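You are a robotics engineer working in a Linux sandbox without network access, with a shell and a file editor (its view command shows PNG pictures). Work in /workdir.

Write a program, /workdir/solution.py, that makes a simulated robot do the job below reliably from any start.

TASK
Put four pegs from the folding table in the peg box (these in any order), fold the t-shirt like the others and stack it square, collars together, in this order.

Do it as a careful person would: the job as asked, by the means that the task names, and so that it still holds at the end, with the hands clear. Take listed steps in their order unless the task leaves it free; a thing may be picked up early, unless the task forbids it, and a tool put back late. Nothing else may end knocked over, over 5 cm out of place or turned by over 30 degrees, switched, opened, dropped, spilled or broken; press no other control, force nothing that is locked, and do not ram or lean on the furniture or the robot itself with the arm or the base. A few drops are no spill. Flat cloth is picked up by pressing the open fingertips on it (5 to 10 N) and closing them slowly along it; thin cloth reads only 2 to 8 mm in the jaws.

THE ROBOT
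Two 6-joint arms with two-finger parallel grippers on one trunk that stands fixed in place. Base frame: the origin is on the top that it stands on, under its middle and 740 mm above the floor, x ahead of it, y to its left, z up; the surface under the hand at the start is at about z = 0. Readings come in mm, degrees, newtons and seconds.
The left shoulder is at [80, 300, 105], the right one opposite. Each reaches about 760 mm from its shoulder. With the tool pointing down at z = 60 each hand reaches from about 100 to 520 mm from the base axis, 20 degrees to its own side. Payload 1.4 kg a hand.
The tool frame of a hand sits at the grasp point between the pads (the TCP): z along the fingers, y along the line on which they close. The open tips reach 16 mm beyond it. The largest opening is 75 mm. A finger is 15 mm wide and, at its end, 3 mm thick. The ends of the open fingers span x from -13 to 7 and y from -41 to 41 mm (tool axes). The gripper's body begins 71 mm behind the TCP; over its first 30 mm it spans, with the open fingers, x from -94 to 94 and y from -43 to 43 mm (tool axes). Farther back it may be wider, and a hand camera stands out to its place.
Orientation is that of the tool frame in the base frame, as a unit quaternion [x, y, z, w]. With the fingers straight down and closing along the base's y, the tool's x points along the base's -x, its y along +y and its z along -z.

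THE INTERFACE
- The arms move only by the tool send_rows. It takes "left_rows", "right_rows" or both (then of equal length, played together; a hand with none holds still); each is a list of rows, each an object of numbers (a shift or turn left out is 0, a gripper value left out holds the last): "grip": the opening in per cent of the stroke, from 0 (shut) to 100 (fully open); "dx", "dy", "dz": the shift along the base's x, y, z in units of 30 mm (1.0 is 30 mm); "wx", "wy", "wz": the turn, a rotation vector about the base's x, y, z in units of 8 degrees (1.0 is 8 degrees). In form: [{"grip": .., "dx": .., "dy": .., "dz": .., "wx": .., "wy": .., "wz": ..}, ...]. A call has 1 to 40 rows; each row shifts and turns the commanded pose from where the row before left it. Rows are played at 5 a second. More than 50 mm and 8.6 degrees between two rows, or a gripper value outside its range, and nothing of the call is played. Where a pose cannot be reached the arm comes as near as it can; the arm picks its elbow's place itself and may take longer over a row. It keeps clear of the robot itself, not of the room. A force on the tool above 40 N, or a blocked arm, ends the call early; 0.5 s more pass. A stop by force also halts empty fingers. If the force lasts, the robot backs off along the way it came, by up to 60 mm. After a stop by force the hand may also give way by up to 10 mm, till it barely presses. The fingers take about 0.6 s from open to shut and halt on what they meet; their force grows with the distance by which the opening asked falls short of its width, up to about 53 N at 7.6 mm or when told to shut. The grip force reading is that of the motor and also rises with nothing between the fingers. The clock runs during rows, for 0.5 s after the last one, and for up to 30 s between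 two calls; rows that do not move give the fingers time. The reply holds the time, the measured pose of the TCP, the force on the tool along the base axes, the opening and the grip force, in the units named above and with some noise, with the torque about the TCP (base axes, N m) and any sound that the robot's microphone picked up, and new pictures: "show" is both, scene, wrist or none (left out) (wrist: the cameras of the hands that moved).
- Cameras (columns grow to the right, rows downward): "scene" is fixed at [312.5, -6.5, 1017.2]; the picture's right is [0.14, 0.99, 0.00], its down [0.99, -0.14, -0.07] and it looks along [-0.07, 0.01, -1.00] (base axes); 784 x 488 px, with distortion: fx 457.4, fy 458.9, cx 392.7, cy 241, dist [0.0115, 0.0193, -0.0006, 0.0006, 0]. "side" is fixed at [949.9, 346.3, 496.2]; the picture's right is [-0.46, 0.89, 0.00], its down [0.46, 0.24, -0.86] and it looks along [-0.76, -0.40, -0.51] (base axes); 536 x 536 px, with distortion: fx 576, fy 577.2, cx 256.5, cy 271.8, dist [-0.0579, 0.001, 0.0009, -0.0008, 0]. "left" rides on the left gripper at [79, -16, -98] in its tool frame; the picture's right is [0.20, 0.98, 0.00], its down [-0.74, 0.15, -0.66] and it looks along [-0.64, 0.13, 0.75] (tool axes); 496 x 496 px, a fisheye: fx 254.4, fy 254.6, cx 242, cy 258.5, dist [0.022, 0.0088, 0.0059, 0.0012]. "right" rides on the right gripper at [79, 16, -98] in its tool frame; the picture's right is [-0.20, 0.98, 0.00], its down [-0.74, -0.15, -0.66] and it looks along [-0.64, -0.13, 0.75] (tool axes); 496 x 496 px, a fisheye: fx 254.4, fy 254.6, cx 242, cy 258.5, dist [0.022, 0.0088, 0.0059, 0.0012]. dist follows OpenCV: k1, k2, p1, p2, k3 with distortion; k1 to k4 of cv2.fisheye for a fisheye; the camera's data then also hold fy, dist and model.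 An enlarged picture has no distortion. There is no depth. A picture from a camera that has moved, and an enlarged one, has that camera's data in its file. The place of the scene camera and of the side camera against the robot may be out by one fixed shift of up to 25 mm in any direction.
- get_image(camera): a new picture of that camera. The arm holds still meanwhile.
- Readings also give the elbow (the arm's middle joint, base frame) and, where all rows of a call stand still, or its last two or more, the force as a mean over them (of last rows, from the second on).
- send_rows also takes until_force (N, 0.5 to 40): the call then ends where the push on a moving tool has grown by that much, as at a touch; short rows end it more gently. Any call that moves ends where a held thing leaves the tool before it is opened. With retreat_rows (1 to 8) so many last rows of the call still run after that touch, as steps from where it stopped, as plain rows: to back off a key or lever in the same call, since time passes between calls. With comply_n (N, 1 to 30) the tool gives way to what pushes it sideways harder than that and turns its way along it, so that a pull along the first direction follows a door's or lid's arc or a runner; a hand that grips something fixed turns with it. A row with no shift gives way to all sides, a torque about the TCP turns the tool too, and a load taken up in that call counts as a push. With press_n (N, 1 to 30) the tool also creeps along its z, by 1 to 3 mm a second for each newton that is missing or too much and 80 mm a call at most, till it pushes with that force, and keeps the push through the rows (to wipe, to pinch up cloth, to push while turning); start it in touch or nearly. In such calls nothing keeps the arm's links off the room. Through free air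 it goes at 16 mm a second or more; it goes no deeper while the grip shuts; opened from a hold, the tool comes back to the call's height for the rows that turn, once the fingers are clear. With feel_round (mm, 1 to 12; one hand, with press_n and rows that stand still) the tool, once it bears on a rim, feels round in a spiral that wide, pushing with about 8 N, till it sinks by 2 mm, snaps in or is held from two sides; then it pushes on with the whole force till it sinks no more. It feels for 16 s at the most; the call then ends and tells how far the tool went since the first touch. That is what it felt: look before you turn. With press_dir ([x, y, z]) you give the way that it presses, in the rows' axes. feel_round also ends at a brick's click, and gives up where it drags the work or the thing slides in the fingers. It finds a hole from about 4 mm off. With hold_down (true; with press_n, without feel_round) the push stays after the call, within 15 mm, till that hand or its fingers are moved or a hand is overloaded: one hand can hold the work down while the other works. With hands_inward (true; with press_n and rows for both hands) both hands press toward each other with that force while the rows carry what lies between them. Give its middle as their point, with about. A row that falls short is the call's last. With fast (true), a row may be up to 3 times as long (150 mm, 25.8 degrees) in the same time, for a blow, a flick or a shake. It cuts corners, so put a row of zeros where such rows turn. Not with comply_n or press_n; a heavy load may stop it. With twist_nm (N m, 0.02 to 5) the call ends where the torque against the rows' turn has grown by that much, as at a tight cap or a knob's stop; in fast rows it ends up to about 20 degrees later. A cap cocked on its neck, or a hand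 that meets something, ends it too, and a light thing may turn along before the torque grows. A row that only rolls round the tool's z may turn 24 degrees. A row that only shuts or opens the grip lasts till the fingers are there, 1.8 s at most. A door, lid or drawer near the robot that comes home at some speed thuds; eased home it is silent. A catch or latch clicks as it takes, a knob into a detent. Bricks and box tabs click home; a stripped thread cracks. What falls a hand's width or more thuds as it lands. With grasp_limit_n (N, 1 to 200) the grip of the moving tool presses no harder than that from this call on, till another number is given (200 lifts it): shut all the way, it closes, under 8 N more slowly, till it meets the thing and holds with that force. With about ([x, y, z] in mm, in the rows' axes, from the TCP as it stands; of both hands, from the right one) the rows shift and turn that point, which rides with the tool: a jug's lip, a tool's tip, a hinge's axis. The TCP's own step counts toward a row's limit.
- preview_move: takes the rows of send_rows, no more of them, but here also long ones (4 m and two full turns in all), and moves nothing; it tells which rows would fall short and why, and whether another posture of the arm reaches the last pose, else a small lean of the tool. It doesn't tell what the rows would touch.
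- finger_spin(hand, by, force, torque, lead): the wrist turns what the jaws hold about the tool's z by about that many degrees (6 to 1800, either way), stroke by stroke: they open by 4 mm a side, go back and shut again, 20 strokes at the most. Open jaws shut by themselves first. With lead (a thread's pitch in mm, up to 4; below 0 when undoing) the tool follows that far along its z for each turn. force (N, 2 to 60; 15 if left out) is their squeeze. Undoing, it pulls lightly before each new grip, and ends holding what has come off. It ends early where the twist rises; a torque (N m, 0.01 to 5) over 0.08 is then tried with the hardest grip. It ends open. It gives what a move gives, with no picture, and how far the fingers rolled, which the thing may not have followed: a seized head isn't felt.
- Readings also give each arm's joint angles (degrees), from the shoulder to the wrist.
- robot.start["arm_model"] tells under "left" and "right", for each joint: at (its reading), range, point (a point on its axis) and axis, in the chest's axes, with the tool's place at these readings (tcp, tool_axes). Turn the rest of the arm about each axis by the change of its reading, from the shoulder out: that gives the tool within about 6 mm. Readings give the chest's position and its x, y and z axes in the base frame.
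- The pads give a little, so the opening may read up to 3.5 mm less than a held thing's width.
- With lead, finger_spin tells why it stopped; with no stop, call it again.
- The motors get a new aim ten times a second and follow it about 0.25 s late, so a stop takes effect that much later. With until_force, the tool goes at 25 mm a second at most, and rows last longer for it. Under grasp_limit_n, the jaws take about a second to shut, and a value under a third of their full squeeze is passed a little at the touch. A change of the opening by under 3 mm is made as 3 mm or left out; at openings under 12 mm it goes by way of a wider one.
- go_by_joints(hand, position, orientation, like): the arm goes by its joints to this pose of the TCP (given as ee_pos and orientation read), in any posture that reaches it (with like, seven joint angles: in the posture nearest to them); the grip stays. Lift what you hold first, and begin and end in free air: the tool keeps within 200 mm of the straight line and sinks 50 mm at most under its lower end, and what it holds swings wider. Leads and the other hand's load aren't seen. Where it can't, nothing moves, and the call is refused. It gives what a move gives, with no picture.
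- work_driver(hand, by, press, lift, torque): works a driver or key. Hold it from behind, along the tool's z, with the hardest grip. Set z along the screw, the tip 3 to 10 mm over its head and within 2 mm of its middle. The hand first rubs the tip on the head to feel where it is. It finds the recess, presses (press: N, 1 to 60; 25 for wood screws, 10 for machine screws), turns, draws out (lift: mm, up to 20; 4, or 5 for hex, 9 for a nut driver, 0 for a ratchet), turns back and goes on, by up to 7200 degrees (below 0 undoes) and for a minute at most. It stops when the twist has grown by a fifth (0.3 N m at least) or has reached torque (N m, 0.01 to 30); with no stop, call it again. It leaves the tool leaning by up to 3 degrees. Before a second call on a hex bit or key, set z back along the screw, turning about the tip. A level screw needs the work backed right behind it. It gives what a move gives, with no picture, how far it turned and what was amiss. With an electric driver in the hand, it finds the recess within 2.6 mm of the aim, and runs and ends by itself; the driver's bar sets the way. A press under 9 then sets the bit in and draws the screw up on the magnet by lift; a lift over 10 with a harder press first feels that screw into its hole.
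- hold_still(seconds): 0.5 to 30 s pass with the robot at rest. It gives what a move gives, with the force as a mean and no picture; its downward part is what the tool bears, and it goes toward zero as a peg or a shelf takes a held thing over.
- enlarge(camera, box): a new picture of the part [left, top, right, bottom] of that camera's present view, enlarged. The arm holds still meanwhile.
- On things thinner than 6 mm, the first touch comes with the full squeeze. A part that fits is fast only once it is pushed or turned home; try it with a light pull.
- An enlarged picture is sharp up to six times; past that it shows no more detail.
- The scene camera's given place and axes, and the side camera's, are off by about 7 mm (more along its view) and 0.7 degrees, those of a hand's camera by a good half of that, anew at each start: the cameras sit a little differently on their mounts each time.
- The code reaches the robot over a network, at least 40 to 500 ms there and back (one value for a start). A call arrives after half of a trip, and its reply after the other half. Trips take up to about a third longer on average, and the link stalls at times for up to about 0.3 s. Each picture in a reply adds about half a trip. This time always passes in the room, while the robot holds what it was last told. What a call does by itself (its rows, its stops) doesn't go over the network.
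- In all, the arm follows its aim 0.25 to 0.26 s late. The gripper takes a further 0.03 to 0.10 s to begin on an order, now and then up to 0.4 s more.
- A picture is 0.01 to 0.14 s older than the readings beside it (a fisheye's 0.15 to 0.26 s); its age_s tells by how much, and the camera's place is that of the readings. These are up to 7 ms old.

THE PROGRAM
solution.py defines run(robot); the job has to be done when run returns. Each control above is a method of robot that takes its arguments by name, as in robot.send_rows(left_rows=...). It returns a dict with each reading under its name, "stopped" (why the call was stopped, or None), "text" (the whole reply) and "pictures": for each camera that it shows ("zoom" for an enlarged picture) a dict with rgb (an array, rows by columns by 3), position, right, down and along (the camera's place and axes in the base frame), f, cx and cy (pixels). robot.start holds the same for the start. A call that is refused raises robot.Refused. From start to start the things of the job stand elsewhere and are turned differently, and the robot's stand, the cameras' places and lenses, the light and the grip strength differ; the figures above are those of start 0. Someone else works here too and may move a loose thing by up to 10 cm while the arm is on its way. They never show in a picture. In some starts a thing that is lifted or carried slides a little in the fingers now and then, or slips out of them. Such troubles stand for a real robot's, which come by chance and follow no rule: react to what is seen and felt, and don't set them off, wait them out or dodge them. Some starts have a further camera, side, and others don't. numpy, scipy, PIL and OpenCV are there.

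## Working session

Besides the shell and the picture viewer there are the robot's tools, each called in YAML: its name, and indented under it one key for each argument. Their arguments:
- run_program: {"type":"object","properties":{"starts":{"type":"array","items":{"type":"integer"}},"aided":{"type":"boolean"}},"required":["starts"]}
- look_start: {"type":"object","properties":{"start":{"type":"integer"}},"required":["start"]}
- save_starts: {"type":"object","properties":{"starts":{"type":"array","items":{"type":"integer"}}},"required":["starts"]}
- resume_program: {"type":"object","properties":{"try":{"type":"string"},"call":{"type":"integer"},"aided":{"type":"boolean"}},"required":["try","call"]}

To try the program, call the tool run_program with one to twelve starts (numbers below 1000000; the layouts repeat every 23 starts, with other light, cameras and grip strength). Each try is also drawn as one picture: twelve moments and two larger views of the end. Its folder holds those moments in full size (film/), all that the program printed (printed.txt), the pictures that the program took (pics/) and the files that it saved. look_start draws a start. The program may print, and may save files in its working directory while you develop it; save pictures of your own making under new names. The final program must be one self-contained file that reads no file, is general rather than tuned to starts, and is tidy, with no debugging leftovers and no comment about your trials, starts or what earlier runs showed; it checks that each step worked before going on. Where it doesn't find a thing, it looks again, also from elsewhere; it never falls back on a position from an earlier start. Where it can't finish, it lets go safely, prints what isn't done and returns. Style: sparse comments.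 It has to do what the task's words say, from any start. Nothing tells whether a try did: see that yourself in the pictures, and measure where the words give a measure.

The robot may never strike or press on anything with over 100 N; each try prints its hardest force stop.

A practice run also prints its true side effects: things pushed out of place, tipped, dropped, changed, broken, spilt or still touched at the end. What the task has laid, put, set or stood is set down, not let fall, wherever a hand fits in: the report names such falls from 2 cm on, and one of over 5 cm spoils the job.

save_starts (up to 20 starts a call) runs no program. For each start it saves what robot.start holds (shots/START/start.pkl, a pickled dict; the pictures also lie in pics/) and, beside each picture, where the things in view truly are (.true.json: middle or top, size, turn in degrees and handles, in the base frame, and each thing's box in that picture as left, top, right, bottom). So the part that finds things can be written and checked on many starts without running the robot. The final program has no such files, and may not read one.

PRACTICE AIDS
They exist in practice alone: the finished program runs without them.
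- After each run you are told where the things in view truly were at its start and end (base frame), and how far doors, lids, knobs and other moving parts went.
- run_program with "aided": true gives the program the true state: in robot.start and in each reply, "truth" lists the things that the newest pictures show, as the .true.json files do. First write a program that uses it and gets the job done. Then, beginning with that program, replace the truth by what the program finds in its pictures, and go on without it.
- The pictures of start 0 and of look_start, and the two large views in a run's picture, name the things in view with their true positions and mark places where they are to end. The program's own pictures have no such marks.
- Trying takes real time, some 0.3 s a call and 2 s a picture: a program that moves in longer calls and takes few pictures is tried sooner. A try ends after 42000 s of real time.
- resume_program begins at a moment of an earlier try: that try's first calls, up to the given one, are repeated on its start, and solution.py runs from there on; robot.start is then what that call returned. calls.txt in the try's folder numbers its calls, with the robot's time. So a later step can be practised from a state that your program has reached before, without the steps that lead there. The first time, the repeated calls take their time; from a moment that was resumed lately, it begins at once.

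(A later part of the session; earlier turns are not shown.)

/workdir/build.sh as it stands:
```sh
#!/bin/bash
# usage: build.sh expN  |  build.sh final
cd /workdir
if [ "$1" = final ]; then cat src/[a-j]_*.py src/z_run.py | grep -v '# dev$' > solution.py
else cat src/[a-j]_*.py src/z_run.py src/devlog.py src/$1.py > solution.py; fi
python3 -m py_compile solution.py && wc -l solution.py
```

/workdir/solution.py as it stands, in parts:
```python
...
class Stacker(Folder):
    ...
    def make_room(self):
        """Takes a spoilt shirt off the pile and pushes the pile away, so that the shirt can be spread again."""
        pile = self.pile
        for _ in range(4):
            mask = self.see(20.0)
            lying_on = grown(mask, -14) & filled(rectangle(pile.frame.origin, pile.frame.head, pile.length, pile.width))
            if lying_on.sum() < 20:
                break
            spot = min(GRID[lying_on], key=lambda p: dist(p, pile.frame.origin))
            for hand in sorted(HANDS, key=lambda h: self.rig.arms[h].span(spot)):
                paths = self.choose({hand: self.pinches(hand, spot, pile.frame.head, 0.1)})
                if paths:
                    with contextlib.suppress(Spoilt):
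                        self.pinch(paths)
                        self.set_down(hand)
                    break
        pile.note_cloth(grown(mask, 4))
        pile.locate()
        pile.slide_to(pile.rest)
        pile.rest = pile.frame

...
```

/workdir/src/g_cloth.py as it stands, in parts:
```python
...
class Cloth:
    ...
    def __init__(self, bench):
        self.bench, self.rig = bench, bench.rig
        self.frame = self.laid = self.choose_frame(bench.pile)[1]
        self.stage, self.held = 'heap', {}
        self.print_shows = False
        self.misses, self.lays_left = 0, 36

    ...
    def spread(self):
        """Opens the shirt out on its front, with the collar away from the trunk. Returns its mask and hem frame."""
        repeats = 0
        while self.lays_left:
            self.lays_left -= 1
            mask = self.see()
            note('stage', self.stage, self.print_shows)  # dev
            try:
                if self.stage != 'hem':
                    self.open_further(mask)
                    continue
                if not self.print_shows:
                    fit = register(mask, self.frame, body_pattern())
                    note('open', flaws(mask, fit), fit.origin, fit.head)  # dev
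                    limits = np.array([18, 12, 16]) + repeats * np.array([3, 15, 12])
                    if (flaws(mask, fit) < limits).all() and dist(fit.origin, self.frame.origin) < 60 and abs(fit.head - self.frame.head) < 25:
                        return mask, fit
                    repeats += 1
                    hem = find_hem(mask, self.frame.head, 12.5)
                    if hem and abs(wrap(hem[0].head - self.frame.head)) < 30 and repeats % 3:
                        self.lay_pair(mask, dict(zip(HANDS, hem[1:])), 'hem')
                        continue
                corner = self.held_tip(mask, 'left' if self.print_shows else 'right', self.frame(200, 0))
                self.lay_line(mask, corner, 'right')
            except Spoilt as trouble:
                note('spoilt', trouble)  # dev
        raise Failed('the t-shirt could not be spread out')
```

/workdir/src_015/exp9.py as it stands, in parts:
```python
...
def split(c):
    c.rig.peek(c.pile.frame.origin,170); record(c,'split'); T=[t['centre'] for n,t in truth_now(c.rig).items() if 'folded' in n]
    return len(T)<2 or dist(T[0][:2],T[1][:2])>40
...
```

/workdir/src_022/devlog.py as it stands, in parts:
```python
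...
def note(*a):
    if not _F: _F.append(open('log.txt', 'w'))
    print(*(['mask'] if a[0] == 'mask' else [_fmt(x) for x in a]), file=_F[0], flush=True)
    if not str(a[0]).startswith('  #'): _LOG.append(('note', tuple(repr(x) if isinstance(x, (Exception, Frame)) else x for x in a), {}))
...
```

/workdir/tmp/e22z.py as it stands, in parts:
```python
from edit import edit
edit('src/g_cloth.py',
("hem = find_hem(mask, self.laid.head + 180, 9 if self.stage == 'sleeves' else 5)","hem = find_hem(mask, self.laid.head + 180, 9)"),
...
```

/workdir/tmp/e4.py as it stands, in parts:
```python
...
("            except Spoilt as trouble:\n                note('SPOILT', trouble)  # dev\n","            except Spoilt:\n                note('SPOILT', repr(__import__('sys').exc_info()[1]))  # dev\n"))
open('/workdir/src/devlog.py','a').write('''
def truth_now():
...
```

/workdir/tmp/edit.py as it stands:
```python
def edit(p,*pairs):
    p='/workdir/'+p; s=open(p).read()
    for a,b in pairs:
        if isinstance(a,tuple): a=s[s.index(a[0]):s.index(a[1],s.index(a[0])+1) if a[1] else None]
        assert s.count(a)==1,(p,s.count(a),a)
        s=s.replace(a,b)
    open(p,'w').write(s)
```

```bash
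cd /workdir && cat > tmp/names.py <<'E'
import ast,builtins,sys,collections
src=open('solution.py').read(); t=ast.parse(src)
defined=set(dir(builtins)); used=collections.Counter(); attrs=collections.Counter(); defs=[]
for n in ast.walk(t):
    if isinstance(n,(ast.FunctionDef,ast.ClassDef)): defined.add(n.name); defs.append(n.name)
    elif isinstance(n,ast.Name):
        if isinstance(n.ctx,ast.Store): defined.add(n.id)
        else: used[n.id]+=1
    elif isinstance(n,ast.arg): defined.add(n.arg)
    elif isinstance(n,ast.alias): defined.add(n.asname or n.name.split('.')[0]); defs.append(n.asname or n.name.split('.')[0])
    elif isinstance(n,ast.ExceptHandler) and n.name: defined.add(n.name)
    elif isinstance(n,ast.Attribute) and isinstance(n.ctx,ast.Load): attrs[n.attr]+=1
print('undefined',[u for u in used if u not in defined])
top=[x.id for n in t.body if isinstance(n,ast.Assign) for y in n.targets for x in ast.walk(y) if isinstance(x,ast.Name)]
print('unused',[d for d in defs+top if not used[d] and not attrs[d] and not d.startswith('__')])
st={n.attr for n in ast.walk(t) if isinstance(n,ast.Attribute) and isinstance(n.ctx,ast.Store)}
print('unused attrs',[a for a in st if not attrs[a]])
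for f in ast.walk(t):
    if isinstance(f,ast.FunctionDef):
        s={n.id for n in ast.walk(f) if isinstance(n,ast.Name) and isinstance(n.ctx,ast.Store)}|{a.arg for a in f.args.args}
        l={n.id for n in ast.walk(f) if isinstance(n,ast.Name) and isinstance(n.ctx,ast.Load)}
        u=[x for x in s-l if x not in('_','self')]
        if u: print('unused local',f.name,u)
E
./build.sh final && python3 tmp/names.py; cat src/e_pegs.py
```

```text
SURVEY_POSES = ((230, 100, -50), (420, 130, 30), (330, 240, -10), (330, -110, -100), (490, 110, -85), (210, -50, -45),
                (300, 40, -70), (380, 200, -60), (260, 160, -100))
PEG_SLOTS = ((0, 20, 0, 7), (0, -20, 0, 7), (17, 0, 48, 23), (-17, 0, 48, 23))
SEARCH_SPOTS = ((300, -200), (300, 200), (500, 0), (200, 0), (500, -350), (500, 350), (250, -450), (680, -100))


class Bench:
    """The table as the robot knows it: calibration, the pile, and the work with pegs and box."""

    def __init__(self, rig):
        self.rig = rig
        self.limits = self.table = None
        self.pile = None
        self.box = self.box_home = None

    def look(self, region=None):
        self.rig.park()
        return self.rig.scene_view(region)

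    def headroom(self, hand, w, opening):
        """How far the gripper stays off the box and the pile."""
        points, gaps = np.vstack([self.rig.arms[hand].shell(w), fingertips(w, opening)]), []
        for centre, yaw, length, width, top in ((*self.box, *BOX), (*self.pile, PILE_TOP)):
            beside = np.abs((points[:, :2] - centre) @ rot_z(yaw)[:2, :2]) - (length / 2, width / 2)
            gaps.append(np.c_[beside, points[:, 2] - top].max(1).min())
        return min(gaps)

    def ground(self, p):
        """The height of what lies under the cloth at p."""
        return PILE_TOP + 6 if (np.abs(Frame(*self.pile[:2]).of(p)) < np.array(self.pile[2:]) / 2 - 4).all() else 0.0

    def survey(self):
        """Relates both arms to the scene camera by the wood grain, then measures the pile."""
        rig = self.rig
        scene = self.look()
        self.mark_table([scene])
        reference, known = scene.grain()
        shots, glances = [], []
        for hand in HANDS:
            matched = 0
            for i, (x, y, yaw) in enumerate(SURVEY_POSES):
                if i >= 6 and matched >= 5:
                    break
                rig.travel({hand: waypoint((x, y * SIDE[hand]), 160, yaw * SIDE[hand])}, opening=0, rest=1)
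                glances.append((hand, rig.reading(hand), rig.wrist_view(hand)))
                match = match_grain(glances[-1][2], reference, known & self.table)
                note('grain', hand, i, match and len(match[1][0]))  # dev
                if match:
                    shots.append((*glances[-1], match[1]))
                    matched += 1
            rig.park()
        rig.scene_error = calibrate(scene, shots, rig.arms, rig.homes)
        note('calibration', rig.scene_error, rig.arms['left'].errors, rig.arms['right'].errors)  # dev
        for hand in HANDS:
            rig.sync(hand, rig.sent[hand])
        views = [scene.moved(rig.scene_error)] + [view.on_arm(rig.arms[h], *reading) for h, reading, view in glances]
        self.mark_table(views)
        reference, known = views[0].grain()
        rig.grain = reference, known & self.table
        self.measure_pile(views)

    def mark_table(self, views):
        self.limits = find_table(views)
        self.table = ((GRID > self.limits[0]) & (GRID < self.limits[1])).all(-1)
        if self.limits[1, 0] < 800:
            self.rig.arms['left'].fence = self.limits[1] - (165, 0)
        note('table', self.limits.ravel())  # dev

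    def measure_pile(self, views):
        masks = [pile_mask(view, self.table)[0] for view in views]
        spots = [GRID[m].mean(0) for m in sorted(masks, key=lambda m: abs(m.sum() - 10000))[:2] if m.sum() > 400]
        for spot in spots + [np.array(s, float) for s in SEARCH_SPOTS]:
            for radius in (150, 180, 210):
                view = self.rig.peek(spot, radius)
                if view is None:
                    break
                pile = find_pile(view, self.table)
                note('pile', spot, pile)  # dev
                if pile and dist(pile[0], spot) < 45 and 150 < pile[3] < pile[2] < 300:
                    self.pile = pile
                    return
                mask = pile_mask(view, self.table)[0]
                if mask.sum() < 1500:
                    break
                spot = GRID[mask].mean(0)
        raise Failed('the pile of folded shirts was not found')

    def search(self, finder):
        """What a finder makes of the scene picture or, failing that, of wrist pictures round the table."""
        found = finder(self.look())
        for spot in SEARCH_SPOTS:
            if found or not sample(self.table, np.array([spot], float))[0]:
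                continue
            view = self.rig.peek(np.array(spot, float), 170)
            found = view and finder(view)
        return found

    def locate_box(self, guess=None):
        box = self.search(lambda view: find_box(view, self.table, guess))
        if not box:
            raise Failed('the peg box was not found')
        return box

    def loose_pegs(self, view, box):
        taken = grown(filled(rectangle(*box, *BOX[:2])), 4) | ~grown(self.table, -20) | (GRID[..., 0] < 0) | filled(rectangle((0, 0), 0, 150, 150))
        for arm in self.rig.arms.values():
            taken |= filled(rectangle(arm.base + (0, 130 * arm.side), 0, 130, 380))
        if self.pile:
            taken |= grown(filled(rectangle(*self.pile)), 12)
        return [peg for peg in find_pegs(view, self.table) if sample(taken, peg[0][None])[0] < 0.5]

    def stow_pegs(self):
        stowed, tries, box = 0, [], None
        for _ in range(14):
            view = self.look()
            box = find_box(view, self.table, box) or self.locate_box()
            pegs = self.loose_pegs(view, box)
            note('pegs', stowed, box, pegs)  # dev
            if stowed >= 4 and all(sum(dist(p[0], t) < 20 for t in tries) > 1 for p in pegs):
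                return
            pegs = pegs or self.search(lambda v: self.loose_pegs(v, box))
            if not pegs:
                if stowed < 4:
                    print(f'Only {stowed} pegs were seen going into the box, but no other is left on the table.')
                return
            peg = min(pegs, key=lambda p: dist(p[0], box[0]) + 500 * sum(dist(p[0], t) < 20 for t in tries))
            earlier = sum(dist(peg[0], t) < 20 for t in tries)
            tries.append(peg[0])
            stowed += self.stow(peg, box, PEG_SLOTS[min(stowed, 3)], view, earlier)
        if stowed < 4:
            raise Failed(f'only {stowed} of the four pegs are in the box')

    def grips(self, hand, p, closing, opening, height, tilts=(0,)):
        """(cost, waypoint) of the ways to stand the fingertips at a height over p, closing along a heading."""
        arm, found = self.rig.arms[hand], []
        for yaw, lean, tilt in itertools.product(arm.yaws(p, closing), range(-36, 37, 6), tilts):
            w = waypoint(p, 0, yaw, lean * way(yaw) + tilt * way(yaw + 90))
            w[2] = height + tip_drop(w, opening)
            if arm.margin(w) > 4 and arm.margin(raised(w, w[2] + 25)) > 2:
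                found.append((abs(lean) + 2.5 * abs(tilt) + 0.03 * abs(yaw - arm.radial(p)) + 0.01 * arm.span(p), w))
        return sorted(found, key=lambda option: option[0])

    def carried(self, hand, pick, start, goal, rise):
        """Waypoints that bring a thing, held at pick, from the pose start to the pose goal or its half turn."""
        arm, found = self.rig.arms[hand], []
        for turn in wrap(goal[1] - start[1], 180) + np.array([0, -180, 180]):
            w = raised(moved(pick, start, (goal[0], start[1] + turn)), pick[2] + rise)
            if abs(w[3] - arm.radial(w)) < 114 and arm.margin(w) > 4:
                found.append(w)
        return found

    def plan_peg(self, peg, goals, skip):
        """Hand, pick and place for the first of the goals that the arms can serve."""
        refused, asked = set(), 0
        for (goal, rise), shift in itertools.product(goals, (0, 24, -24)):
            picks = [(cost, hand, pick) for hand in HANDS for cost, pick in
                     self.grips(hand, peg[0] + shift * way(peg[1]), peg[1] + 90, 36, 2, (0, 7, -7, 14, -14))]
            options = [(cost + 0.02 * abs(place[3] - pick[3]), hand, pick, place) for cost, hand, pick in picks
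                       if (hand, *pick) not in refused for place in self.carried(hand, pick, peg, goal, rise)]
            options.sort(key=lambda option: option[0])
            for _, hand, pick, place in options[2 * skip:][:10]:
                inward = pick - np.r_[9 * unit(pick[:2] - self.rig.arms[hand].base), 4, 0, 0, 0]
                path = [raised(pick, 90), inward, pick, raised(pick, 90), raised(place, 90), place]
                if self.rig.can_follow({hand: path}):
                    return hand, pick, place, goal
                asked += 1
                if asked == 60:
                    return None
                if not self.rig.can_follow({hand: path[:3]}):
                    refused.add((hand, *pick))
        return None

    def stow(self, peg, box, slot, view, skip):
        """Brings a peg into the box, or to a free spot that both hands reach. Returns whether it is in the box."""
        rig = self.rig

        def seat(box):
            return box[0] + rot_z(box[1])[:2, :2] @ slot[:2], box[1] + slot[2]

        _, red, blue, seen = tints(view, 0.0, self.table)
        taken = ~seen | (np.abs(red) > 0.2)
        for centre, yaw in find_pegs(view, self.table):
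            taken |= filled(rectangle(centre, yaw, 90, 30))
        room = ndimage.distance_transform_edt(~grown(grown(taken, -3), 3)) * CELL
        free = GRID.reshape(-1, 2)[np.argmax(np.minimum(room, 90) - 0.15 * np.linalg.norm(GRID - (280, 0), axis=-1))]
        goals = [(seat(box), slot[3])] + [((free, yaw), 1) for yaw in (0, 60, 120)]
        plan = self.plan_peg(peg, goals, skip) or self.plan_peg(peg, goals, 0)
        note('plan', plan)  # dev
        if plan is None:
            return False
        hand, pick, place, goal = plan
        to_box = goal is goals[0][0]
        rig.travel({hand: raised(pick, 85)}, opening=38, rest=1)
        others = [p[0] for p in find_pegs(view, self.table) if dist(p[0], peg[0]) > 5]
        close = [p[0] - peg[0] for p in find_pegs(rig.wrist_view(hand), self.table)
                 if dist(p[0], peg[0]) < 130 and all(dist(p[0], other) > 20 for other in others)]
        note('hover', close)  # dev
        if close and min(map(np.linalg.norm, close)) > 14 and not skip:
            return False
        rig.move({hand: raised(pick, 45)}, speed=150)
        rig.move({hand: raised(pick, pick[2] - 7)}, speed=45, rest=1)
        note('touch', rig.pos(hand) - pick[:3])  # dev
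        if rig.pos(hand)[2] > pick[2] + 9:
            rig.move({hand: raised(pick, 85)})
            return False
        rig.move({hand: raised(pick, rig.pos(hand)[2] + 1)}, speed=45)
        rig.jaws(hand, 0)
        if not 8 < rig.width(hand) < 24:
            rig.jaws(hand, 38)
            return False
        heap = grown(shirt_mask(view, self.table, 50.0), 60)
        way_over = np.array(rig.arms[hand].route(pick, place, 0))[:, :2]
        height = 145 if sample(heap, np.linspace(way_over[:-1], way_over[1:], 6)).any() else 85
        rig.move({hand: rig.arms[hand].route(pick, place, height) + [raised(place, 85)]}, rest=1)
        if to_box and rig.width(hand) > 8:
            now = find_box(rig.wrist_view(hand), self.table, box)
            note('box', now and (now[0] - box[0], wrap(now[1] - box[1], 180)))  # dev
            if now and (dist(now[0], box[0]) > 9 or abs(wrap(now[1] - box[1], 180)) > 8):
                box = self.locate_box()
                options = self.carried(hand, pick, peg, seat(box), slot[3])
                to_box = bool(options)
                place = options[0] if options else raised(pick, pick[2] + 1)
                rig.travel({hand: raised(place, 85)}, rest=1)
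        if rig.width(hand) < 8:
            return False
        rig.move({hand: raised(place, 62)}, speed=120)
        rig.move({hand: place}, speed=50, rest=1)
        held, height = rig.width(hand), rig.pos(hand)[2]
        note('place', held, height - place[2])  # dev
        if height > place[2] + 6:
            rig.move({hand: raised(place, height)})
        rig.jaws(hand, held + 7)
        rig.move({hand: rig.here(hand, 80)}, speed=150)
        return to_box and held > 8

    def plan_drag(self, stations):
        """Hand and waypoints that drag the box by a wall through poses (centre, yaw)."""
        box, options = self.box, []
        for hand, side in itertools.product(HANDS, (0, 90, 180, 270)):
            arm = self.rig.arms[hand]
            wall = box[0] + way(box[1] + side) * (BOX[side % 180 // 90] / 2 - 4)
            for cost, pick in self.grips(hand, wall, box[1] + side, 8, 24, (0, 6, -6)):
                path = [pick] + [moved(pick, box, station) for station in stations]
                if all(arm.margin(w) > 4 and abs(w[3] - arm.radial(w)) < 114 for w in path):
                    crowding = max(0, 6 - arm.room(arm.sweep([raised(pick, 95)] + path + [raised(path[-1], 95)])))
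                    options.append((cost + 10 * (side % 180 > 0) + 4 * crowding, hand, path))
        options.sort(key=lambda option: option[0])
        for _, hand, path in options[:20]:
            if self.rig.can_follow({hand: [raised(path[0], 95)] + path + [raised(path[-1], 95)]}):
                return hand, path, stations[-1]
        return None

    def drag_box(self, hand, path, goal):
        rig = self.rig
        rig.park([OTHER[hand]])
        rig.travel({hand: raised(path[0], 95)}, opening=32, rest=1)
        if not self.box_stands(hand):
            return
        outward = unit(path[0][:2] - self.box[0])
        for offset in (0, 10, -10):
            pick = path[0] + np.r_[offset * outward, 0, 0, 0, 0]
            rig.move({hand: [raised(pick, 72), pick]}, speed=70, rest=1)
            note('wall', offset, rig.pos(hand) - pick[:3])  # dev
            if rig.pos(hand)[2] < pick[2] + 9:
                rig.jaws(hand, 0, grasp_limit_n=25)
                if 2 < rig.width(hand) < 15 and rig.move({hand: path[1:]}, speed=130, rest=1):
                    self.box = goal
                rig.jaws(hand, 22, grasp_limit_n=200)
                break
            rig.move({hand: raised(pick, 72)})
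        rig.move({hand: rig.here(hand, 95)}, speed=150, rest=1)
        self.box_stands(hand)

    def box_stands(self, hand):
        """Whether the box is where it is thought to be; if not, its pose is put right."""
        now = find_box(self.rig.wrist_view(hand), self.table, self.box) or self.locate_box(self.box)
        note('box', now, self.box)  # dev
        if dist(now[0], self.box[0]) < 15 and abs(now[1] - self.box[1]) < 10:
            return True
        self.box = now
        return False

    def slide_box(self, goal):
        """Brings the box to a pose; near the trunk it goes straight in and out."""
        for _ in range(6):
            centre, yaw = self.box
            note('slide', self.box, goal)  # dev
            if dist(centre, goal[0]) < 18 and abs(yaw - goal[1]) < 10:
                return
            leave = enter = []
            if dist(centre, goal[0]) > 45:
                leave = [(np.array([190.0, centre[1]]), yaw)] if centre[0] < 170 else []
                enter = [(goal[0] + (140, 0), goal[1])] if goal[0][0] < 100 else []
            halfway = np.array([280.0, (centre[1] + goal[0][1]) / 2]), (yaw + goal[1]) / 2
            plan = self.plan_drag(leave + enter + [goal]) or self.plan_drag(leave + [halfway])
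            if plan is None:
                return
            self.drag_box(*plan)

    def clear_box(self):
        """Slides the box beside the trunk, to make room for the shirt."""
        self.box = self.box_home = self.locate_box()
        x = max(self.limits[0, 0], -45) + BOX[0] / 2 + 6
        for side in math.copysign(1, self.box[0][1]) * np.array([1, -1]):
            self.slide_box((np.array([x, 124 * side]), self.box[1] - wrap(self.box[1], 180)))
            if self.box[0][0] < 70:
                return
        raise Failed('the peg box could not be moved out of the way')

    def restore_box(self):
        if self.box_home:
            self.slide_box(self.box_home)
            if dist(self.box[0], self.box_home[0]) > 40 or abs(self.box[1] - self.box_home[1]) > 25:
                raise Failed('the peg box is not back in its place')Sorry: IndentationError: expected an indented block after 'except' statement on line 1632 (solution.py, line 1633)
```

```bash
cd /workdir && cat > tmp/e22y.py <<'E'
from edit import edit
edit('src/g_cloth.py',
("            try:\n                if self.stage != 'hem':","            with contextlib.suppress(Spoilt):\n                if self.stage != 'hem':"),
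("            except Spoilt as trouble:\n                note('spoilt', trouble)  # dev\n",""),
)
open('/workdir/src/devlog.py','a').write("Spoilt.__init__=lambda self,why:(note('spoilt',why),Exception.__init__(self,why))[1]\n")
E
python3 tmp/e22y.py && ./build.sh final && python3 tmp/names.py; grep -n "note(\|record(" solution.py | head; ./build.sh exp14 && python3 tmp/names.py | head -2; rm -rf src_022; cp -r src src_022
```

```text
2144 solution.py
undefined []
unused ['run', 'interpolate']
unused attrs []
unused local find_box ['bright', 'blue']
unused local find_pegs ['count']
unused local stow ['blue']
2280 solution.py
undefined []
unused ['snap', 'interpolate']
```

run_program:
  starts: [138,139,141,142,144,145,146,149,151,152,156,159]
  aided: true

```text
start 138: the program ran to its end; ended at 683 s after 326 calls; force stops 0; side effects: none; picture: runs/022_start138/film.png
truly, at the start (base frame, mm): peg middle [189.0, 29.0, 8.0], turned 142.0 degrees; peg box inside top [347.0, -200.0, 5.0], turned 114.0 degrees; peg middle [554.0, -69.0, 8.0], turned -40.0 degrees; peg middle [578.0, 158.0, 8.0], turned -72.0 degrees; peg middle [144.0, -233.0, 8.0], turned -85.0 degrees; blue t-shirt middle [329.0, 135.0, 32.0], its own corners (two of the hem, then the upper outer ends) [[345.0, 146.0, 21.0], [324.0, 149.0, 1.0], [315.0, 74.0, 1.0], [295.0, 238.0, 7.0]], the middle of its top edge [266.0, 134.0, 1.0], 19% lying open; folded yellow t-shirt middle [452.0, 347.0, 31.0], turned 84.0 degrees; folded red t-shirt middle [442.0, 361.0, 10.0], turned 81.0 degrees; peg box middle [347.0, -200.0, 20.0], turned 114.0 degrees
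truly, at the end (base frame, mm): peg middle [341.0, -211.0, 13.0], turned 114.0 degrees; peg box inside top [357.0, -200.0, 5.0], turned 115.0 degrees; peg middle [377.0, -190.0, 13.0], turned -65.0 degrees; peg middle [353.0, -185.0, 29.0], turned 166.0 degrees; peg middle [369.0, -218.0, 29.0], turned -20.0 degrees; blue t-shirt middle [419.0, -39.0, 10.0], its own corners (two of the hem, then the upper outer ends) [[222.0, 124.0, 4.0], [491.0, 191.0, 4.0], [631.0, -105.0, 2.0], [423.0, -168.0, 39.0]], the middle of its top edge [428.0, -231.0, 17.0], 68% lying open; folded yellow t-shirt middle [452.0, 347.0, 31.0], turned 84.0 degrees; folded red t-shirt middle [442.0, 361.0, 10.0], turned 81.0 degrees
Not done: t-shirt (time)

start 139: the program ran to its end; ended at 766 s after 332 calls; force stops 3, the hardest at 40 N; side effects: none; picture: runs/022_start139/film.png
truly, at the start (base frame, mm): peg middle [186.0, -4.0, 8.0], turned -70.0 degrees; peg box inside top [407.0, -224.0, 5.0], turned 155.0 degrees; peg middle [537.0, -288.0, 8.0], turned -113.0 degrees; peg middle [237.0, -40.0, 8.0], turned -87.0 degrees; peg middle [274.0, 111.0, 8.0], turned 100.0 degrees; blue t-shirt middle [443.0, 140.0, 32.0], its own corners (two of the hem, then the upper outer ends) [[461.0, 147.0, 21.0], [441.0, 154.0, 1.0], [420.0, 81.0, 1.0], [427.0, 246.0, 7.0]], the middle of its top edge [381.0, 148.0, 1.0], 19% lying open; folded yellow t-shirt middle [358.0, 371.0, 31.0], turned 69.0 degrees; peg box middle [407.0, -224.0, 20.0], turned 155.0 degrees; folded red t-shirt middle [352.0, 378.0, 10.0], turned 66.0 degrees
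truly, at the end (base frame, mm): peg middle [391.0, -252.0, 13.0], turned 149.0 degrees; peg box inside top [400.0, -232.0, 5.0], turned 155.0 degrees; peg middle [407.0, -202.0, 13.0], turned 156.0 degrees; peg middle [384.0, -222.0, 29.0], turned -151.0 degrees; peg middle [425.0, -240.0, 23.0], turned 22.0 degrees; blue t-shirt middle [358.0, 373.0, 55.0], its own corners (two of the hem, then the upper outer ends) [[295.0, 369.0, 49.0], [332.0, 469.0, 46.0], [350.0, 364.0, 60.0], [304.0, 420.0, 48.0]], the middle of its top edge [241.0, 428.0, 43.0], 28% lying open; folded yellow t-shirt middle [348.0, 374.0, 31.0], turned 73.0 degrees; folded red t-shirt middle [341.0, 380.0, 10.0], turned 71.0 degrees
Done.

start 141: the program ran to its end; ended at 1436 s after 1674 calls; force stops 0; side effects: none; picture: runs/022_start141/film.png
truly, at the start (base frame, mm): peg middle [48.0, -126.0, 8.0], turned -125.0 degrees; peg box inside top [529.0, -313.0, 5.0], turned 118.0 degrees; peg middle [446.0, -174.0, 8.0], turned 176.0 degrees; peg middle [359.0, -321.0, 8.0], turned -109.0 degrees; peg middle [598.0, 89.0, 8.0], turned -99.0 degrees; blue t-shirt middle [323.0, 28.0, 32.0], its own corners (two of the hem, then the upper outer ends) [[342.0, 33.0, 21.0], [323.0, 42.0, 1.0], [294.0, -28.0, 1.0], [318.0, 135.0, 7.0]], the middle of its top edge [262.0, 42.0, 1.0], 19% lying open; folded yellow t-shirt middle [361.0, 296.0, 31.0], turned 74.0 degrees; folded red t-shirt middle [354.0, 307.0, 10.0], turned 72.0 degrees; peg box middle [529.0, -313.0, 20.0], turned 118.0 degrees
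truly, at the end (base frame, mm): peg middle [26.0, -137.0, 13.0], turned 179.0 degrees; peg box inside top [26.0, -115.0, 5.0], turned -180.0 degrees; peg middle [25.0, -94.0, 13.0], turned 0.0 degrees; peg middle [8.0, -111.0, 29.0], turned -129.0 degrees; peg middle [41.0, -112.0, 29.0], turned -134.0 degrees; blue t-shirt middle [346.0, -40.0, 6.0], its own corners (two of the hem, then the upper outer ends) [[122.0, -144.0, 10.0], [131.0, 59.0, 22.0], [447.0, -90.0, 21.0], [437.0, -258.0, 9.0]], the middle of its top edge [547.0, -20.0, 2.0], 73% lying open; peg box middle [26.0, -115.0, 20.0], turned -180.0 degrees; folded yellow t-shirt middle [366.0, 342.0, 31.0], turned 74.0 degrees; folded red t-shirt middle [359.0, 353.0, 10.0], turned 71.0 degrees
Not done: t-shirt (time); putting the pile back (the pile was lost from sight); putting the box back (the peg box is not back in its place)

start 142: the program ran to its end; ended at 811 s after 329 calls; force stops 2, the hardest at 40 N; side effects: none; picture: runs/022_start142/film.png
truly, at the start (base frame, mm): peg middle [287.0, -275.0, 8.0], turned 127.0 degrees; peg box inside top [248.0, 8.0, 5.0], turned 121.0 degrees; peg middle [490.0, -218.0, 8.0], turned -20.0 degrees; peg middle [422.0, 99.0, 8.0], turned -76.0 degrees; peg middle [391.0, -265.0, 8.0], turned -149.0 degrees; blue t-shirt middle [465.0, -107.0, 33.0], its own corners (two of the hem, then the upper outer ends) [[474.0, -125.0, 21.0], [479.0, -104.0, 1.0], [405.0, -90.0, 1.0], [569.0, -79.0, 7.0]], the middle of its top edge [467.0, -44.0, 1.0], 20% lying open; peg box middle [248.0, 8.0, 20.0], turned 121.0 degrees; folded yellow t-shirt middle [681.0, -121.0, 31.0], turned -20.0 degrees; folded red t-shirt middle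 [689.0, -115.0, 10.0], turned -23.0 degrees
truly, at the end (base frame, mm): peg middle [235.0, -2.0, 13.0], turned -57.0 degrees; peg box inside top [251.0, 11.0, 5.0], turned 122.0 degrees; peg middle [272.0, 21.0, 13.0], turned -58.0 degrees; peg middle [244.0, 26.0, 29.0], turned 175.0 degrees; peg middle [259.0, -5.0, 29.0], turned -10.0 degrees; blue t-shirt middle [662.0, -137.0, 55.0], its own corners (two of the hem, then the upper outer ends) [[697.0, -60.0, 51.0], [705.0, -58.0, 53.0], [674.0, -86.0, 55.0], [697.0, -130.0, 50.0]], the middle of its top edge [718.0, -40.0, 43.0], 25% lying open
Done.

start 144: the program ran to its end; ended at 953 s after 391 calls; force stops 3, the hardest at 47 N; side effects: tee pile was pushed out of place; picture: runs/022_start144/film.png
truly, at the start (base frame, mm): peg middle [481.0, -453.0, 8.0], turned -8.0 degrees; peg box inside top [330.0, -231.0, 5.0], turned -18.0 degrees; peg middle [535.0, -223.0, 8.0], turned -99.0 degrees; peg middle [570.0, -400.0, 8.0], turned -8.0 degrees; peg middle [287.0, -455.0, 8.0], turned 75.0 degrees; blue t-shirt middle [365.0, -1.0, 32.0], its own corners (two of the hem, then the upper outer ends) [[385.0, 1.0, 21.0], [367.0, 14.0, 1.0], [327.0, -51.0, 1.0], [377.0, 106.0, 7.0]], the middle of its top edge [307.0, 24.0, 1.0], 20% lying open; folded yellow t-shirt middle [395.0, 228.0, 31.0], turned 97.0 degrees; folded red t-shirt middle [381.0, 230.0, 10.0], turned 94.0 degrees; peg box middle [330.0, -231.0, 20.0], turned -18.0 degrees
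truly, at the end (base frame, mm): peg middle [325.0, -247.0, 13.0], turned -18.0 degrees; peg box inside top [328.0, -227.0, 5.0], turned -19.0 degrees; peg middle [337.0, -210.0, 13.0], turned 162.0 degrees; peg middle [313.0, -225.0, 29.0], turned 32.0 degrees; peg middle [346.0, -236.0, 29.0], turned 29.0 degrees; blue t-shirt middle [442.0, -19.0, 53.0], its own corners (two of the hem, then the upper outer ends) [[371.0, -115.0, 61.0], [355.0, -24.0, 58.0], [338.0, 49.0, 45.0], [442.0, -69.0, 49.0]], the middle of its top edge [350.0, -11.0, 56.0], 30% lying open
Not done: t-shirt (the pile was lost from sight); putting the pile back (the pile was lost from sight)

start 145: the program ran to its end; ended at 722 s after 278 calls; force stops 0; side effects: none; picture: runs/022_start145/film.png
truly, at the start (base frame, mm): peg middle [214.0, -38.0, 8.0], turned -163.0 degrees; peg box inside top [325.0, -224.0, 5.0], turned -10.0 degrees; peg middle [546.0, 54.0, 8.0], turned -114.0 degrees; peg middle [175.0, -221.0, 8.0], turned 77.0 degrees; peg middle [485.0, -95.0, 8.0], turned -164.0 degrees; blue t-shirt middle [358.0, 107.0, 32.0], its own corners (two of the hem, then the upper outer ends) [[374.0, 118.0, 21.0], [353.0, 120.0, 1.0], [347.0, 45.0, 1.0], [319.0, 207.0, 7.0]], the middle of its top edge [296.0, 101.0, 1.0], 20% lying open; peg box middle [325.0, -224.0, 20.0], turned -10.0 degrees; folded yellow t-shirt middle [416.0, 447.0, 31.0], turned 90.0 degrees; folded red t-shirt middle [405.0, 455.0, 10.0], turned 88.0 degrees
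truly, at the end (base frame, mm): peg middle [325.0, -240.0, 13.0], turned -10.0 degrees; peg box inside top [320.0, -218.0, 5.0], turned -10.0 degrees; peg middle [327.0, -201.0, 13.0], turned 170.0 degrees; peg middle [306.0, -217.0, 29.0], turned -145.0 degrees; peg middle [339.0, -226.0, 29.0], turned -144.0 degrees; blue t-shirt middle [457.0, 453.0, 55.0], its own corners (two of the hem, then the upper outer ends) [[393.0, 448.0, 48.0], [380.0, 461.0, 48.0], [423.0, 395.0, 55.0], [413.0, 487.0, 52.0]], the middle of its top edge [330.0, 460.0, 43.0], 27% lying open; folded yellow t-shirt middle [446.0, 455.0, 31.0], turned 92.0 degrees; folded red t-shirt middle [434.0, 455.0, 10.0], turned 89.0 degrees
Done.

start 146: the program ran to its end; ended at 636 s after 252 calls; force stops 0; side effects: none; picture: runs/022_start146/film.png
truly, at the start (base frame, mm): peg middle [180.0, -117.0, 8.0], turned -127.0 degrees; peg box inside top [182.0, 40.0, 5.0], turned 23.0 degrees; peg middle [229.0, 241.0, 8.0], turned -106.0 degrees; peg middle [304.0, -251.0, 8.0], turned -21.0 degrees; peg middle [537.0, -281.0, 8.0], turned -81.0 degrees; blue t-shirt middle [489.0, -122.0, 32.0], its own corners (two of the hem, then the upper outer ends) [[498.0, -139.0, 21.0], [502.0, -118.0, 1.0], [427.0, -108.0, 1.0], [591.0, -90.0, 7.0]], the middle of its top edge [487.0, -60.0, 1.0], 19% lying open; peg box middle [182.0, 40.0, 20.0], turned 23.0 degrees; folded yellow t-shirt middle [710.0, -77.0, 31.0], turned -30.0 degrees; folded red t-shirt middle [717.0, -73.0, 10.0], turned -33.0 degrees
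truly, at the end (base frame, mm): peg middle [180.0, 61.0, 13.0], turned -158.0 degrees; peg box inside top [180.0, 41.0, 5.0], turned 23.0 degrees; peg middle [190.0, 22.0, 13.0], turned -157.0 degrees; peg middle [197.0, 53.0, 29.0], turned 71.0 degrees; peg middle [164.0, 34.0, 29.0], turned -109.0 degrees; blue t-shirt middle [382.0, 5.0, 14.0], its own corners (two of the hem, then the upper outer ends) [[249.0, -212.0, 8.0], [313.0, 21.0, 2.0], [430.0, 127.0, 1.0], [397.0, 60.0, 9.0]], the middle of its top edge [495.0, 115.0, 25.0], 34% lying open
Not done: t-shirt (time)

start 149: the program ran to its end; ended at 757 s after 300 calls; force stops 0; side effects: none; picture: runs/022_start149/film.png
truly, at the start (base frame, mm): peg middle [513.0, -254.0, 8.0], turned 125.0 degrees; peg box inside top [275.0, -20.0, 5.0], turned 93.0 degrees; peg middle [390.0, 167.0, 8.0], turned -151.0 degrees; peg middle [142.0, 140.0, 8.0], turned -156.0 degrees; peg middle [181.0, -95.0, 8.0], turned -81.0 degrees; blue t-shirt middle [458.0, -80.0, 32.0], its own corners (two of the hem, then the upper outer ends) [[472.0, -94.0, 21.0], [470.0, -72.0, 1.0], [395.0, -84.0, 1.0], [547.0, -20.0, 7.0]], the middle of its top edge [439.0, -21.0, 1.0], 19% lying open; peg box middle [275.0, -20.0, 20.0], turned 93.0 degrees; folded yellow t-shirt middle [691.0, -65.0, 31.0], turned -14.0 degrees; folded red t-shirt middle [702.0, -57.0, 10.0], turned -17.0 degrees
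truly, at the end (base frame, mm): peg middle [258.0, -23.0, 13.0], turned -87.0 degrees; peg box inside top [280.0, -19.0, 5.0], turned 93.0 degrees; peg middle [295.0, -19.0, 13.0], turned -87.0 degrees; peg middle [278.0, -6.0, 29.0], turned 147.0 degrees; peg middle [274.0, -33.0, 29.0], turned 141.0 degrees; blue t-shirt middle [680.0, -94.0, 56.0], its own corners (two of the hem, then the upper outer ends) [[684.0, -4.0, 47.0], [690.0, -47.0, 49.0], [730.0, -95.0, 60.0], [627.0, -57.0, 60.0]], the middle of its top edge [722.0, 5.0, 43.0], 25% lying open
Done.

start 151: the program ran to its end; ended at 698 s after 388 calls; force stops 1, the hardest at 40 N; side effects: none; picture: runs/022_start151/film.png
truly, at the start (base frame, mm): peg middle [561.0, 28.0, 8.0], turned -163.0 degrees; peg box inside top [453.0, -420.0, 5.0], turned 73.0 degrees; peg middle [218.0, -246.0, 8.0], turned 29.0 degrees; peg middle [251.0, -353.0, 8.0], turned -21.0 degrees; peg middle [149.0, -409.0, 8.0], turned 160.0 degrees; blue t-shirt middle [420.0, -86.0, 32.0], its own corners (two of the hem, then the upper outer ends) [[438.0, -80.0, 21.0], [419.0, -72.0, 1.0], [393.0, -143.0, 1.0], [410.0, 20.0, 7.0]], the middle of its top edge [358.0, -74.0, 1.0], 20% lying open; folded yellow t-shirt middle [367.0, 257.0, 31.0], turned 86.0 degrees; folded red t-shirt middle [357.0, 269.0, 10.0], turned 83.0 degrees; peg box middle [453.0, -420.0, 20.0], turned 73.0 degrees
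truly, at the end (base frame, mm): peg middle [471.0, -451.0, 13.0], turned -113.0 degrees; peg box inside top [452.0, -429.0, 5.0], turned 74.0 degrees; peg middle [438.0, -424.0, 13.0], turned 72.0 degrees; peg middle [442.0, -454.0, 39.0], turned 92.0 degrees; peg middle [493.0, -416.0, 29.0], turned 74.0 degrees; blue t-shirt middle [383.0, 236.0, 56.0], its own corners (two of the hem, then the upper outer ends) [[304.0, 260.0, 54.0], [308.0, 299.0, 53.0], [358.0, 202.0, 53.0], [356.0, 289.0, 62.0]], the middle of its top edge [276.0, 261.0, 43.0], 25% lying open; peg box middle [452.0, -429.0, 20.0], turned 74.0 degrees
Done.

start 152: the program ran to its end; ended at 920 s after 435 calls; force stops 2, the hardest at 40 N; side effects: none; picture: runs/022_start152/film.png
truly, at the start (base frame, mm): peg middle [550.0, 110.0, 8.0], turned -112.0 degrees; peg box inside top [519.0, -107.0, 5.0], turned -68.0 degrees; peg middle [521.0, -303.0, 8.0], turned -6.0 degrees; peg middle [371.0, -141.0, 8.0], turned -62.0 degrees; peg middle [501.0, 262.0, 8.0], turned 74.0 degrees; blue t-shirt middle [372.0, 74.0, 32.0], its own corners (two of the hem, then the upper outer ends) [[391.0, 81.0, 21.0], [370.0, 88.0, 1.0], [349.0, 15.0, 1.0], [355.0, 180.0, 7.0]], the middle of its top edge [310.0, 82.0, 1.0], 19% lying open; folded yellow t-shirt middle [387.0, 453.0, 31.0], turned 106.0 degrees; folded red t-shirt middle [374.0, 452.0, 10.0], turned 104.0 degrees; peg box middle [519.0, -107.0, 20.0], turned -68.0 degrees
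truly, at the end (base frame, mm): peg middle [510.0, -117.0, 13.0], turned -68.0 degrees; peg box inside top [524.0, -114.0, 5.0], turned -67.0 degrees; peg middle [548.0, -103.0, 13.0], turned -67.0 degrees; peg middle [521.0, -90.0, 29.0], turned 155.0 degrees; peg middle [535.0, -122.0, 29.0], turned -16.0 degrees; blue t-shirt middle [409.0, 453.0, 55.0], its own corners (two of the hem, then the upper outer ends) [[348.0, 416.0, 52.0], [324.0, 465.0, 51.0], [376.0, 435.0, 62.0], [409.0, 429.0, 47.0]], the middle of its top edge [292.0, 398.0, 39.0], 30% lying open; folded yellow t-shirt middle [405.0, 455.0, 31.0], turned 108.0 degrees; folded red t-shirt middle [393.0, 450.0, 10.0], turned 105.0 degrees
Done.

start 156: the program ran to its end; ended at 685 s after 298 calls; force stops 0; side effects: none; picture: runs/022_start156/film.png
truly, at the start (base frame, mm): peg middle [258.0, -232.0, 8.0], turned -55.0 degrees; peg box inside top [398.0, -243.0, 5.0], turned 11.0 degrees; peg middle [179.0, -170.0, 8.0], turned -61.0 degrees; peg middle [447.0, 170.0, 8.0], turned -54.0 degrees; peg middle [418.0, -62.0, 8.0], turned -117.0 degrees; blue t-shirt middle [267.0, 164.0, 32.0], its own corners (two of the hem, then the upper outer ends) [[279.0, 179.0, 21.0], [258.0, 176.0, 1.0], [274.0, 102.0, 1.0], [202.0, 250.0, 7.0]], the middle of its top edge [208.0, 142.0, 1.0], 20% lying open; peg box middle [398.0, -243.0, 20.0], turned 11.0 degrees; folded yellow t-shirt middle [314.0, 374.0, 31.0], turned 92.0 degrees; folded red t-shirt middle [302.0, 381.0, 10.0], turned 90.0 degrees
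truly, at the end (base frame, mm): peg middle [401.0, -222.0, 13.0], turned 10.0 degrees; peg box inside top [401.0, -236.0, 5.0], turned 10.0 degrees; peg middle [407.0, -260.0, 13.0], turned -170.0 degrees; peg middle [423.0, -233.0, 29.0], turned -113.0 degrees; peg middle [387.0, -243.0, 29.0], turned 58.0 degrees; blue t-shirt middle [339.0, 379.0, 53.0], its own corners (two of the hem, then the upper outer ends) [[313.0, 385.0, 51.0], [308.0, 413.0, 46.0], [285.0, 341.0, 47.0], [264.0, 412.0, 42.0]], the middle of its top edge [204.0, 393.0, 25.0], 31% lying open; folded yellow t-shirt middle [327.0, 383.0, 31.0], turned 84.0 degrees; folded red t-shirt middle [317.0, 391.0, 10.0], turned 81.0 degrees
Not done: t-shirt (the t-shirt does not lie square on the pile)

start 159: the program ran to its end; ended at 771 s after 378 calls; force stops 3, the hardest at 51 N; side effects: none; picture: runs/022_start159/film.png
truly, at the start (base frame, mm): peg middle [49.0, -122.0, 8.0], turned 69.0 degrees; peg box inside top [464.0, -279.0, 5.0], turned -151.0 degrees; peg middle [605.0, -342.0, 8.0], turned 108.0 degrees; peg middle [278.0, -205.0, 8.0], turned 60.0 degrees; peg middle [299.0, -89.0, 8.0], turned -47.0 degrees; blue t-shirt middle [418.0, 51.0, 32.0], its own corners (two of the hem, then the upper outer ends) [[437.0, 53.0, 21.0], [420.0, 66.0, 1.0], [380.0, 1.0, 1.0], [430.0, 158.0, 7.0]], the middle of its top edge [360.0, 76.0, 1.0], 19% lying open; folded yellow t-shirt middle [469.0, 274.0, 31.0], turned 111.0 degrees; folded red t-shirt middle [456.0, 276.0, 10.0], turned 108.0 degrees; peg box middle [464.0, -279.0, 20.0], turned -151.0 degrees
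truly, at the end (base frame, mm): peg middle [467.0, -270.0, 13.0], turned 30.0 degrees; peg box inside top [470.0, -286.0, 5.0], turned -151.0 degrees; peg middle [481.0, -305.0, 13.0], turned 30.0 degrees; peg middle [486.0, -274.0, 29.0], turned -101.0 degrees; peg middle [457.0, -290.0, 29.0], turned 77.0 degrees; blue t-shirt middle [362.0, 24.0, 14.0], its own corners (two of the hem, then the upper outer ends) [[348.0, 11.0, 13.0], [257.0, 180.0, 2.0], [304.0, 0.0, 1.0], [461.0, -199.0, 8.0]], the middle of its top edge [384.0, -14.0, 2.0], 38% lying open
Not done: t-shirt (time)
```

```bash
cd /workdir && ls runs/022_start138 && for s in 138 139 141 142 144 145 146 149 151 152 156 159; do echo "== $s: $(grep -E '^(stage|CHECKPOINT|spoilt|FAILED|END|expect)' runs/022_start$s/log.txt | awk '/^stage/{printf "%s%s ",$2,($3=="True"?"*":"")} /^CHECK/{printf "[%s %dm] ",$2,$4/60} /^spoilt/{$1="";printf "<%s > ",$0} /^END/{printf "END %dm",$2/60} /^expect/{printf "(%s) ",$NF}')"; done
```

```text
calls.txt
film
film.png
log.pkl
log.txt
pics
printed.txt
solution.py
== 138: [heap 21m] heap line* diagonal sleeves hem [spread 59m] (13.17) < the left side is not folded straight > heap rough line diagonal sleeves* line* diagonal sleeves END 143m
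== 139: [heap 17m] heap line diagonal sleeves hem [spread 52m] < a pinch came up empty > < a pinch came up empty > (-6.97) [strip 70m] (-13.46) (-16.88) [packet 80m] [slid 85m] (-11.78) [stacked 97m] [final 115m] END 119m
== 141: [heap 28m] heap line diagonal sleeves hem [spread 79m] (157.68) < the left side is not folded straight > heap < the tip is out of reach > heap < the tip is out of reach > heap < the tip is out of reach > heap < the tip is out of reach > heap < the tip is out of reach > heap < the tip is out of reach > heap < the tip is out of reach > heap END 163m
== 142: [heap 26m] heap line diagonal hem [spread 54m] (-9.09) [strip 69m] (-0.11) (-11.21) [packet 79m] [slid 87m] (-8.47) [stacked 100m] [final 114m] END 118m
== 144: [heap 24m] heap line diagonal sleeves hem < a pinch came up empty > hem [spread 70m] (-13.54) < a pinch came up empty > (-12.72) [strip 95m] (-6.78) (-12.36) [packet 108m] [slid 113m] (11.21) END 130m
== 145: [heap 20m] heap line diagonal sleeves hem [spread 56m] (-11.32) [strip 72m] (-4.86) (-12.52) [packet 84m] [slid 89m] (-2.54) [stacked 104m] [final 116m] END 119m
== 146: [heap 18m] heap line diagonal hem [spread 45m] (-10.2) [strip 55m] (-13.95) < the cloth slipped or the arm was stopped > rough line diagonal sleeves* line* diagonal hem* line END 143m
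== 149: [heap 20m] heap line diagonal* hem hem [spread 59m] (-16.09) [strip 76m] (-5.97) (-15.13) [packet 89m] [slid 97m] (-11.38) [stacked 112m] [final 124m] END 126m
== 151: [heap 21m] heap line diagonal sleeves hem [spread 55m] (-8.87) [strip 68m] (-4.09) (-8.01) [packet 77m] [slid 82m] (-11.53) [stacked 95m] [final 105m] END 110m
== 152: [heap 20m] heap line diagonal* hem hem [spread 56m] (28.44) < the left side is not folded straight > heap rough line* diagonal* line diagonal sleeves* hem [spread 133m] (-13.22) [strip 140m] (-14.84) (-11.55) [packet 145m] [slid 149m] (-6.44) [stacked 156m] [final 167m] END 172m
== 156: [heap 19m] heap line diagonal sleeves hem [spread 54m] (-13.45) [strip 67m] (-14.17) (-4.43) [packet 77m] [slid 83m] (13.41) [stacked 96m] [final 112m] END 114m
== 159: [heap 23m] heap line diagonal sleeves hem [spread 59m] (-9.77) [strip 71m] (3.88) < the sides are not folded straight > heap rough line diagonal sleeves hem [spread 122m] (171.02) < the left side is not folded straight > heap rough line END 143m
```

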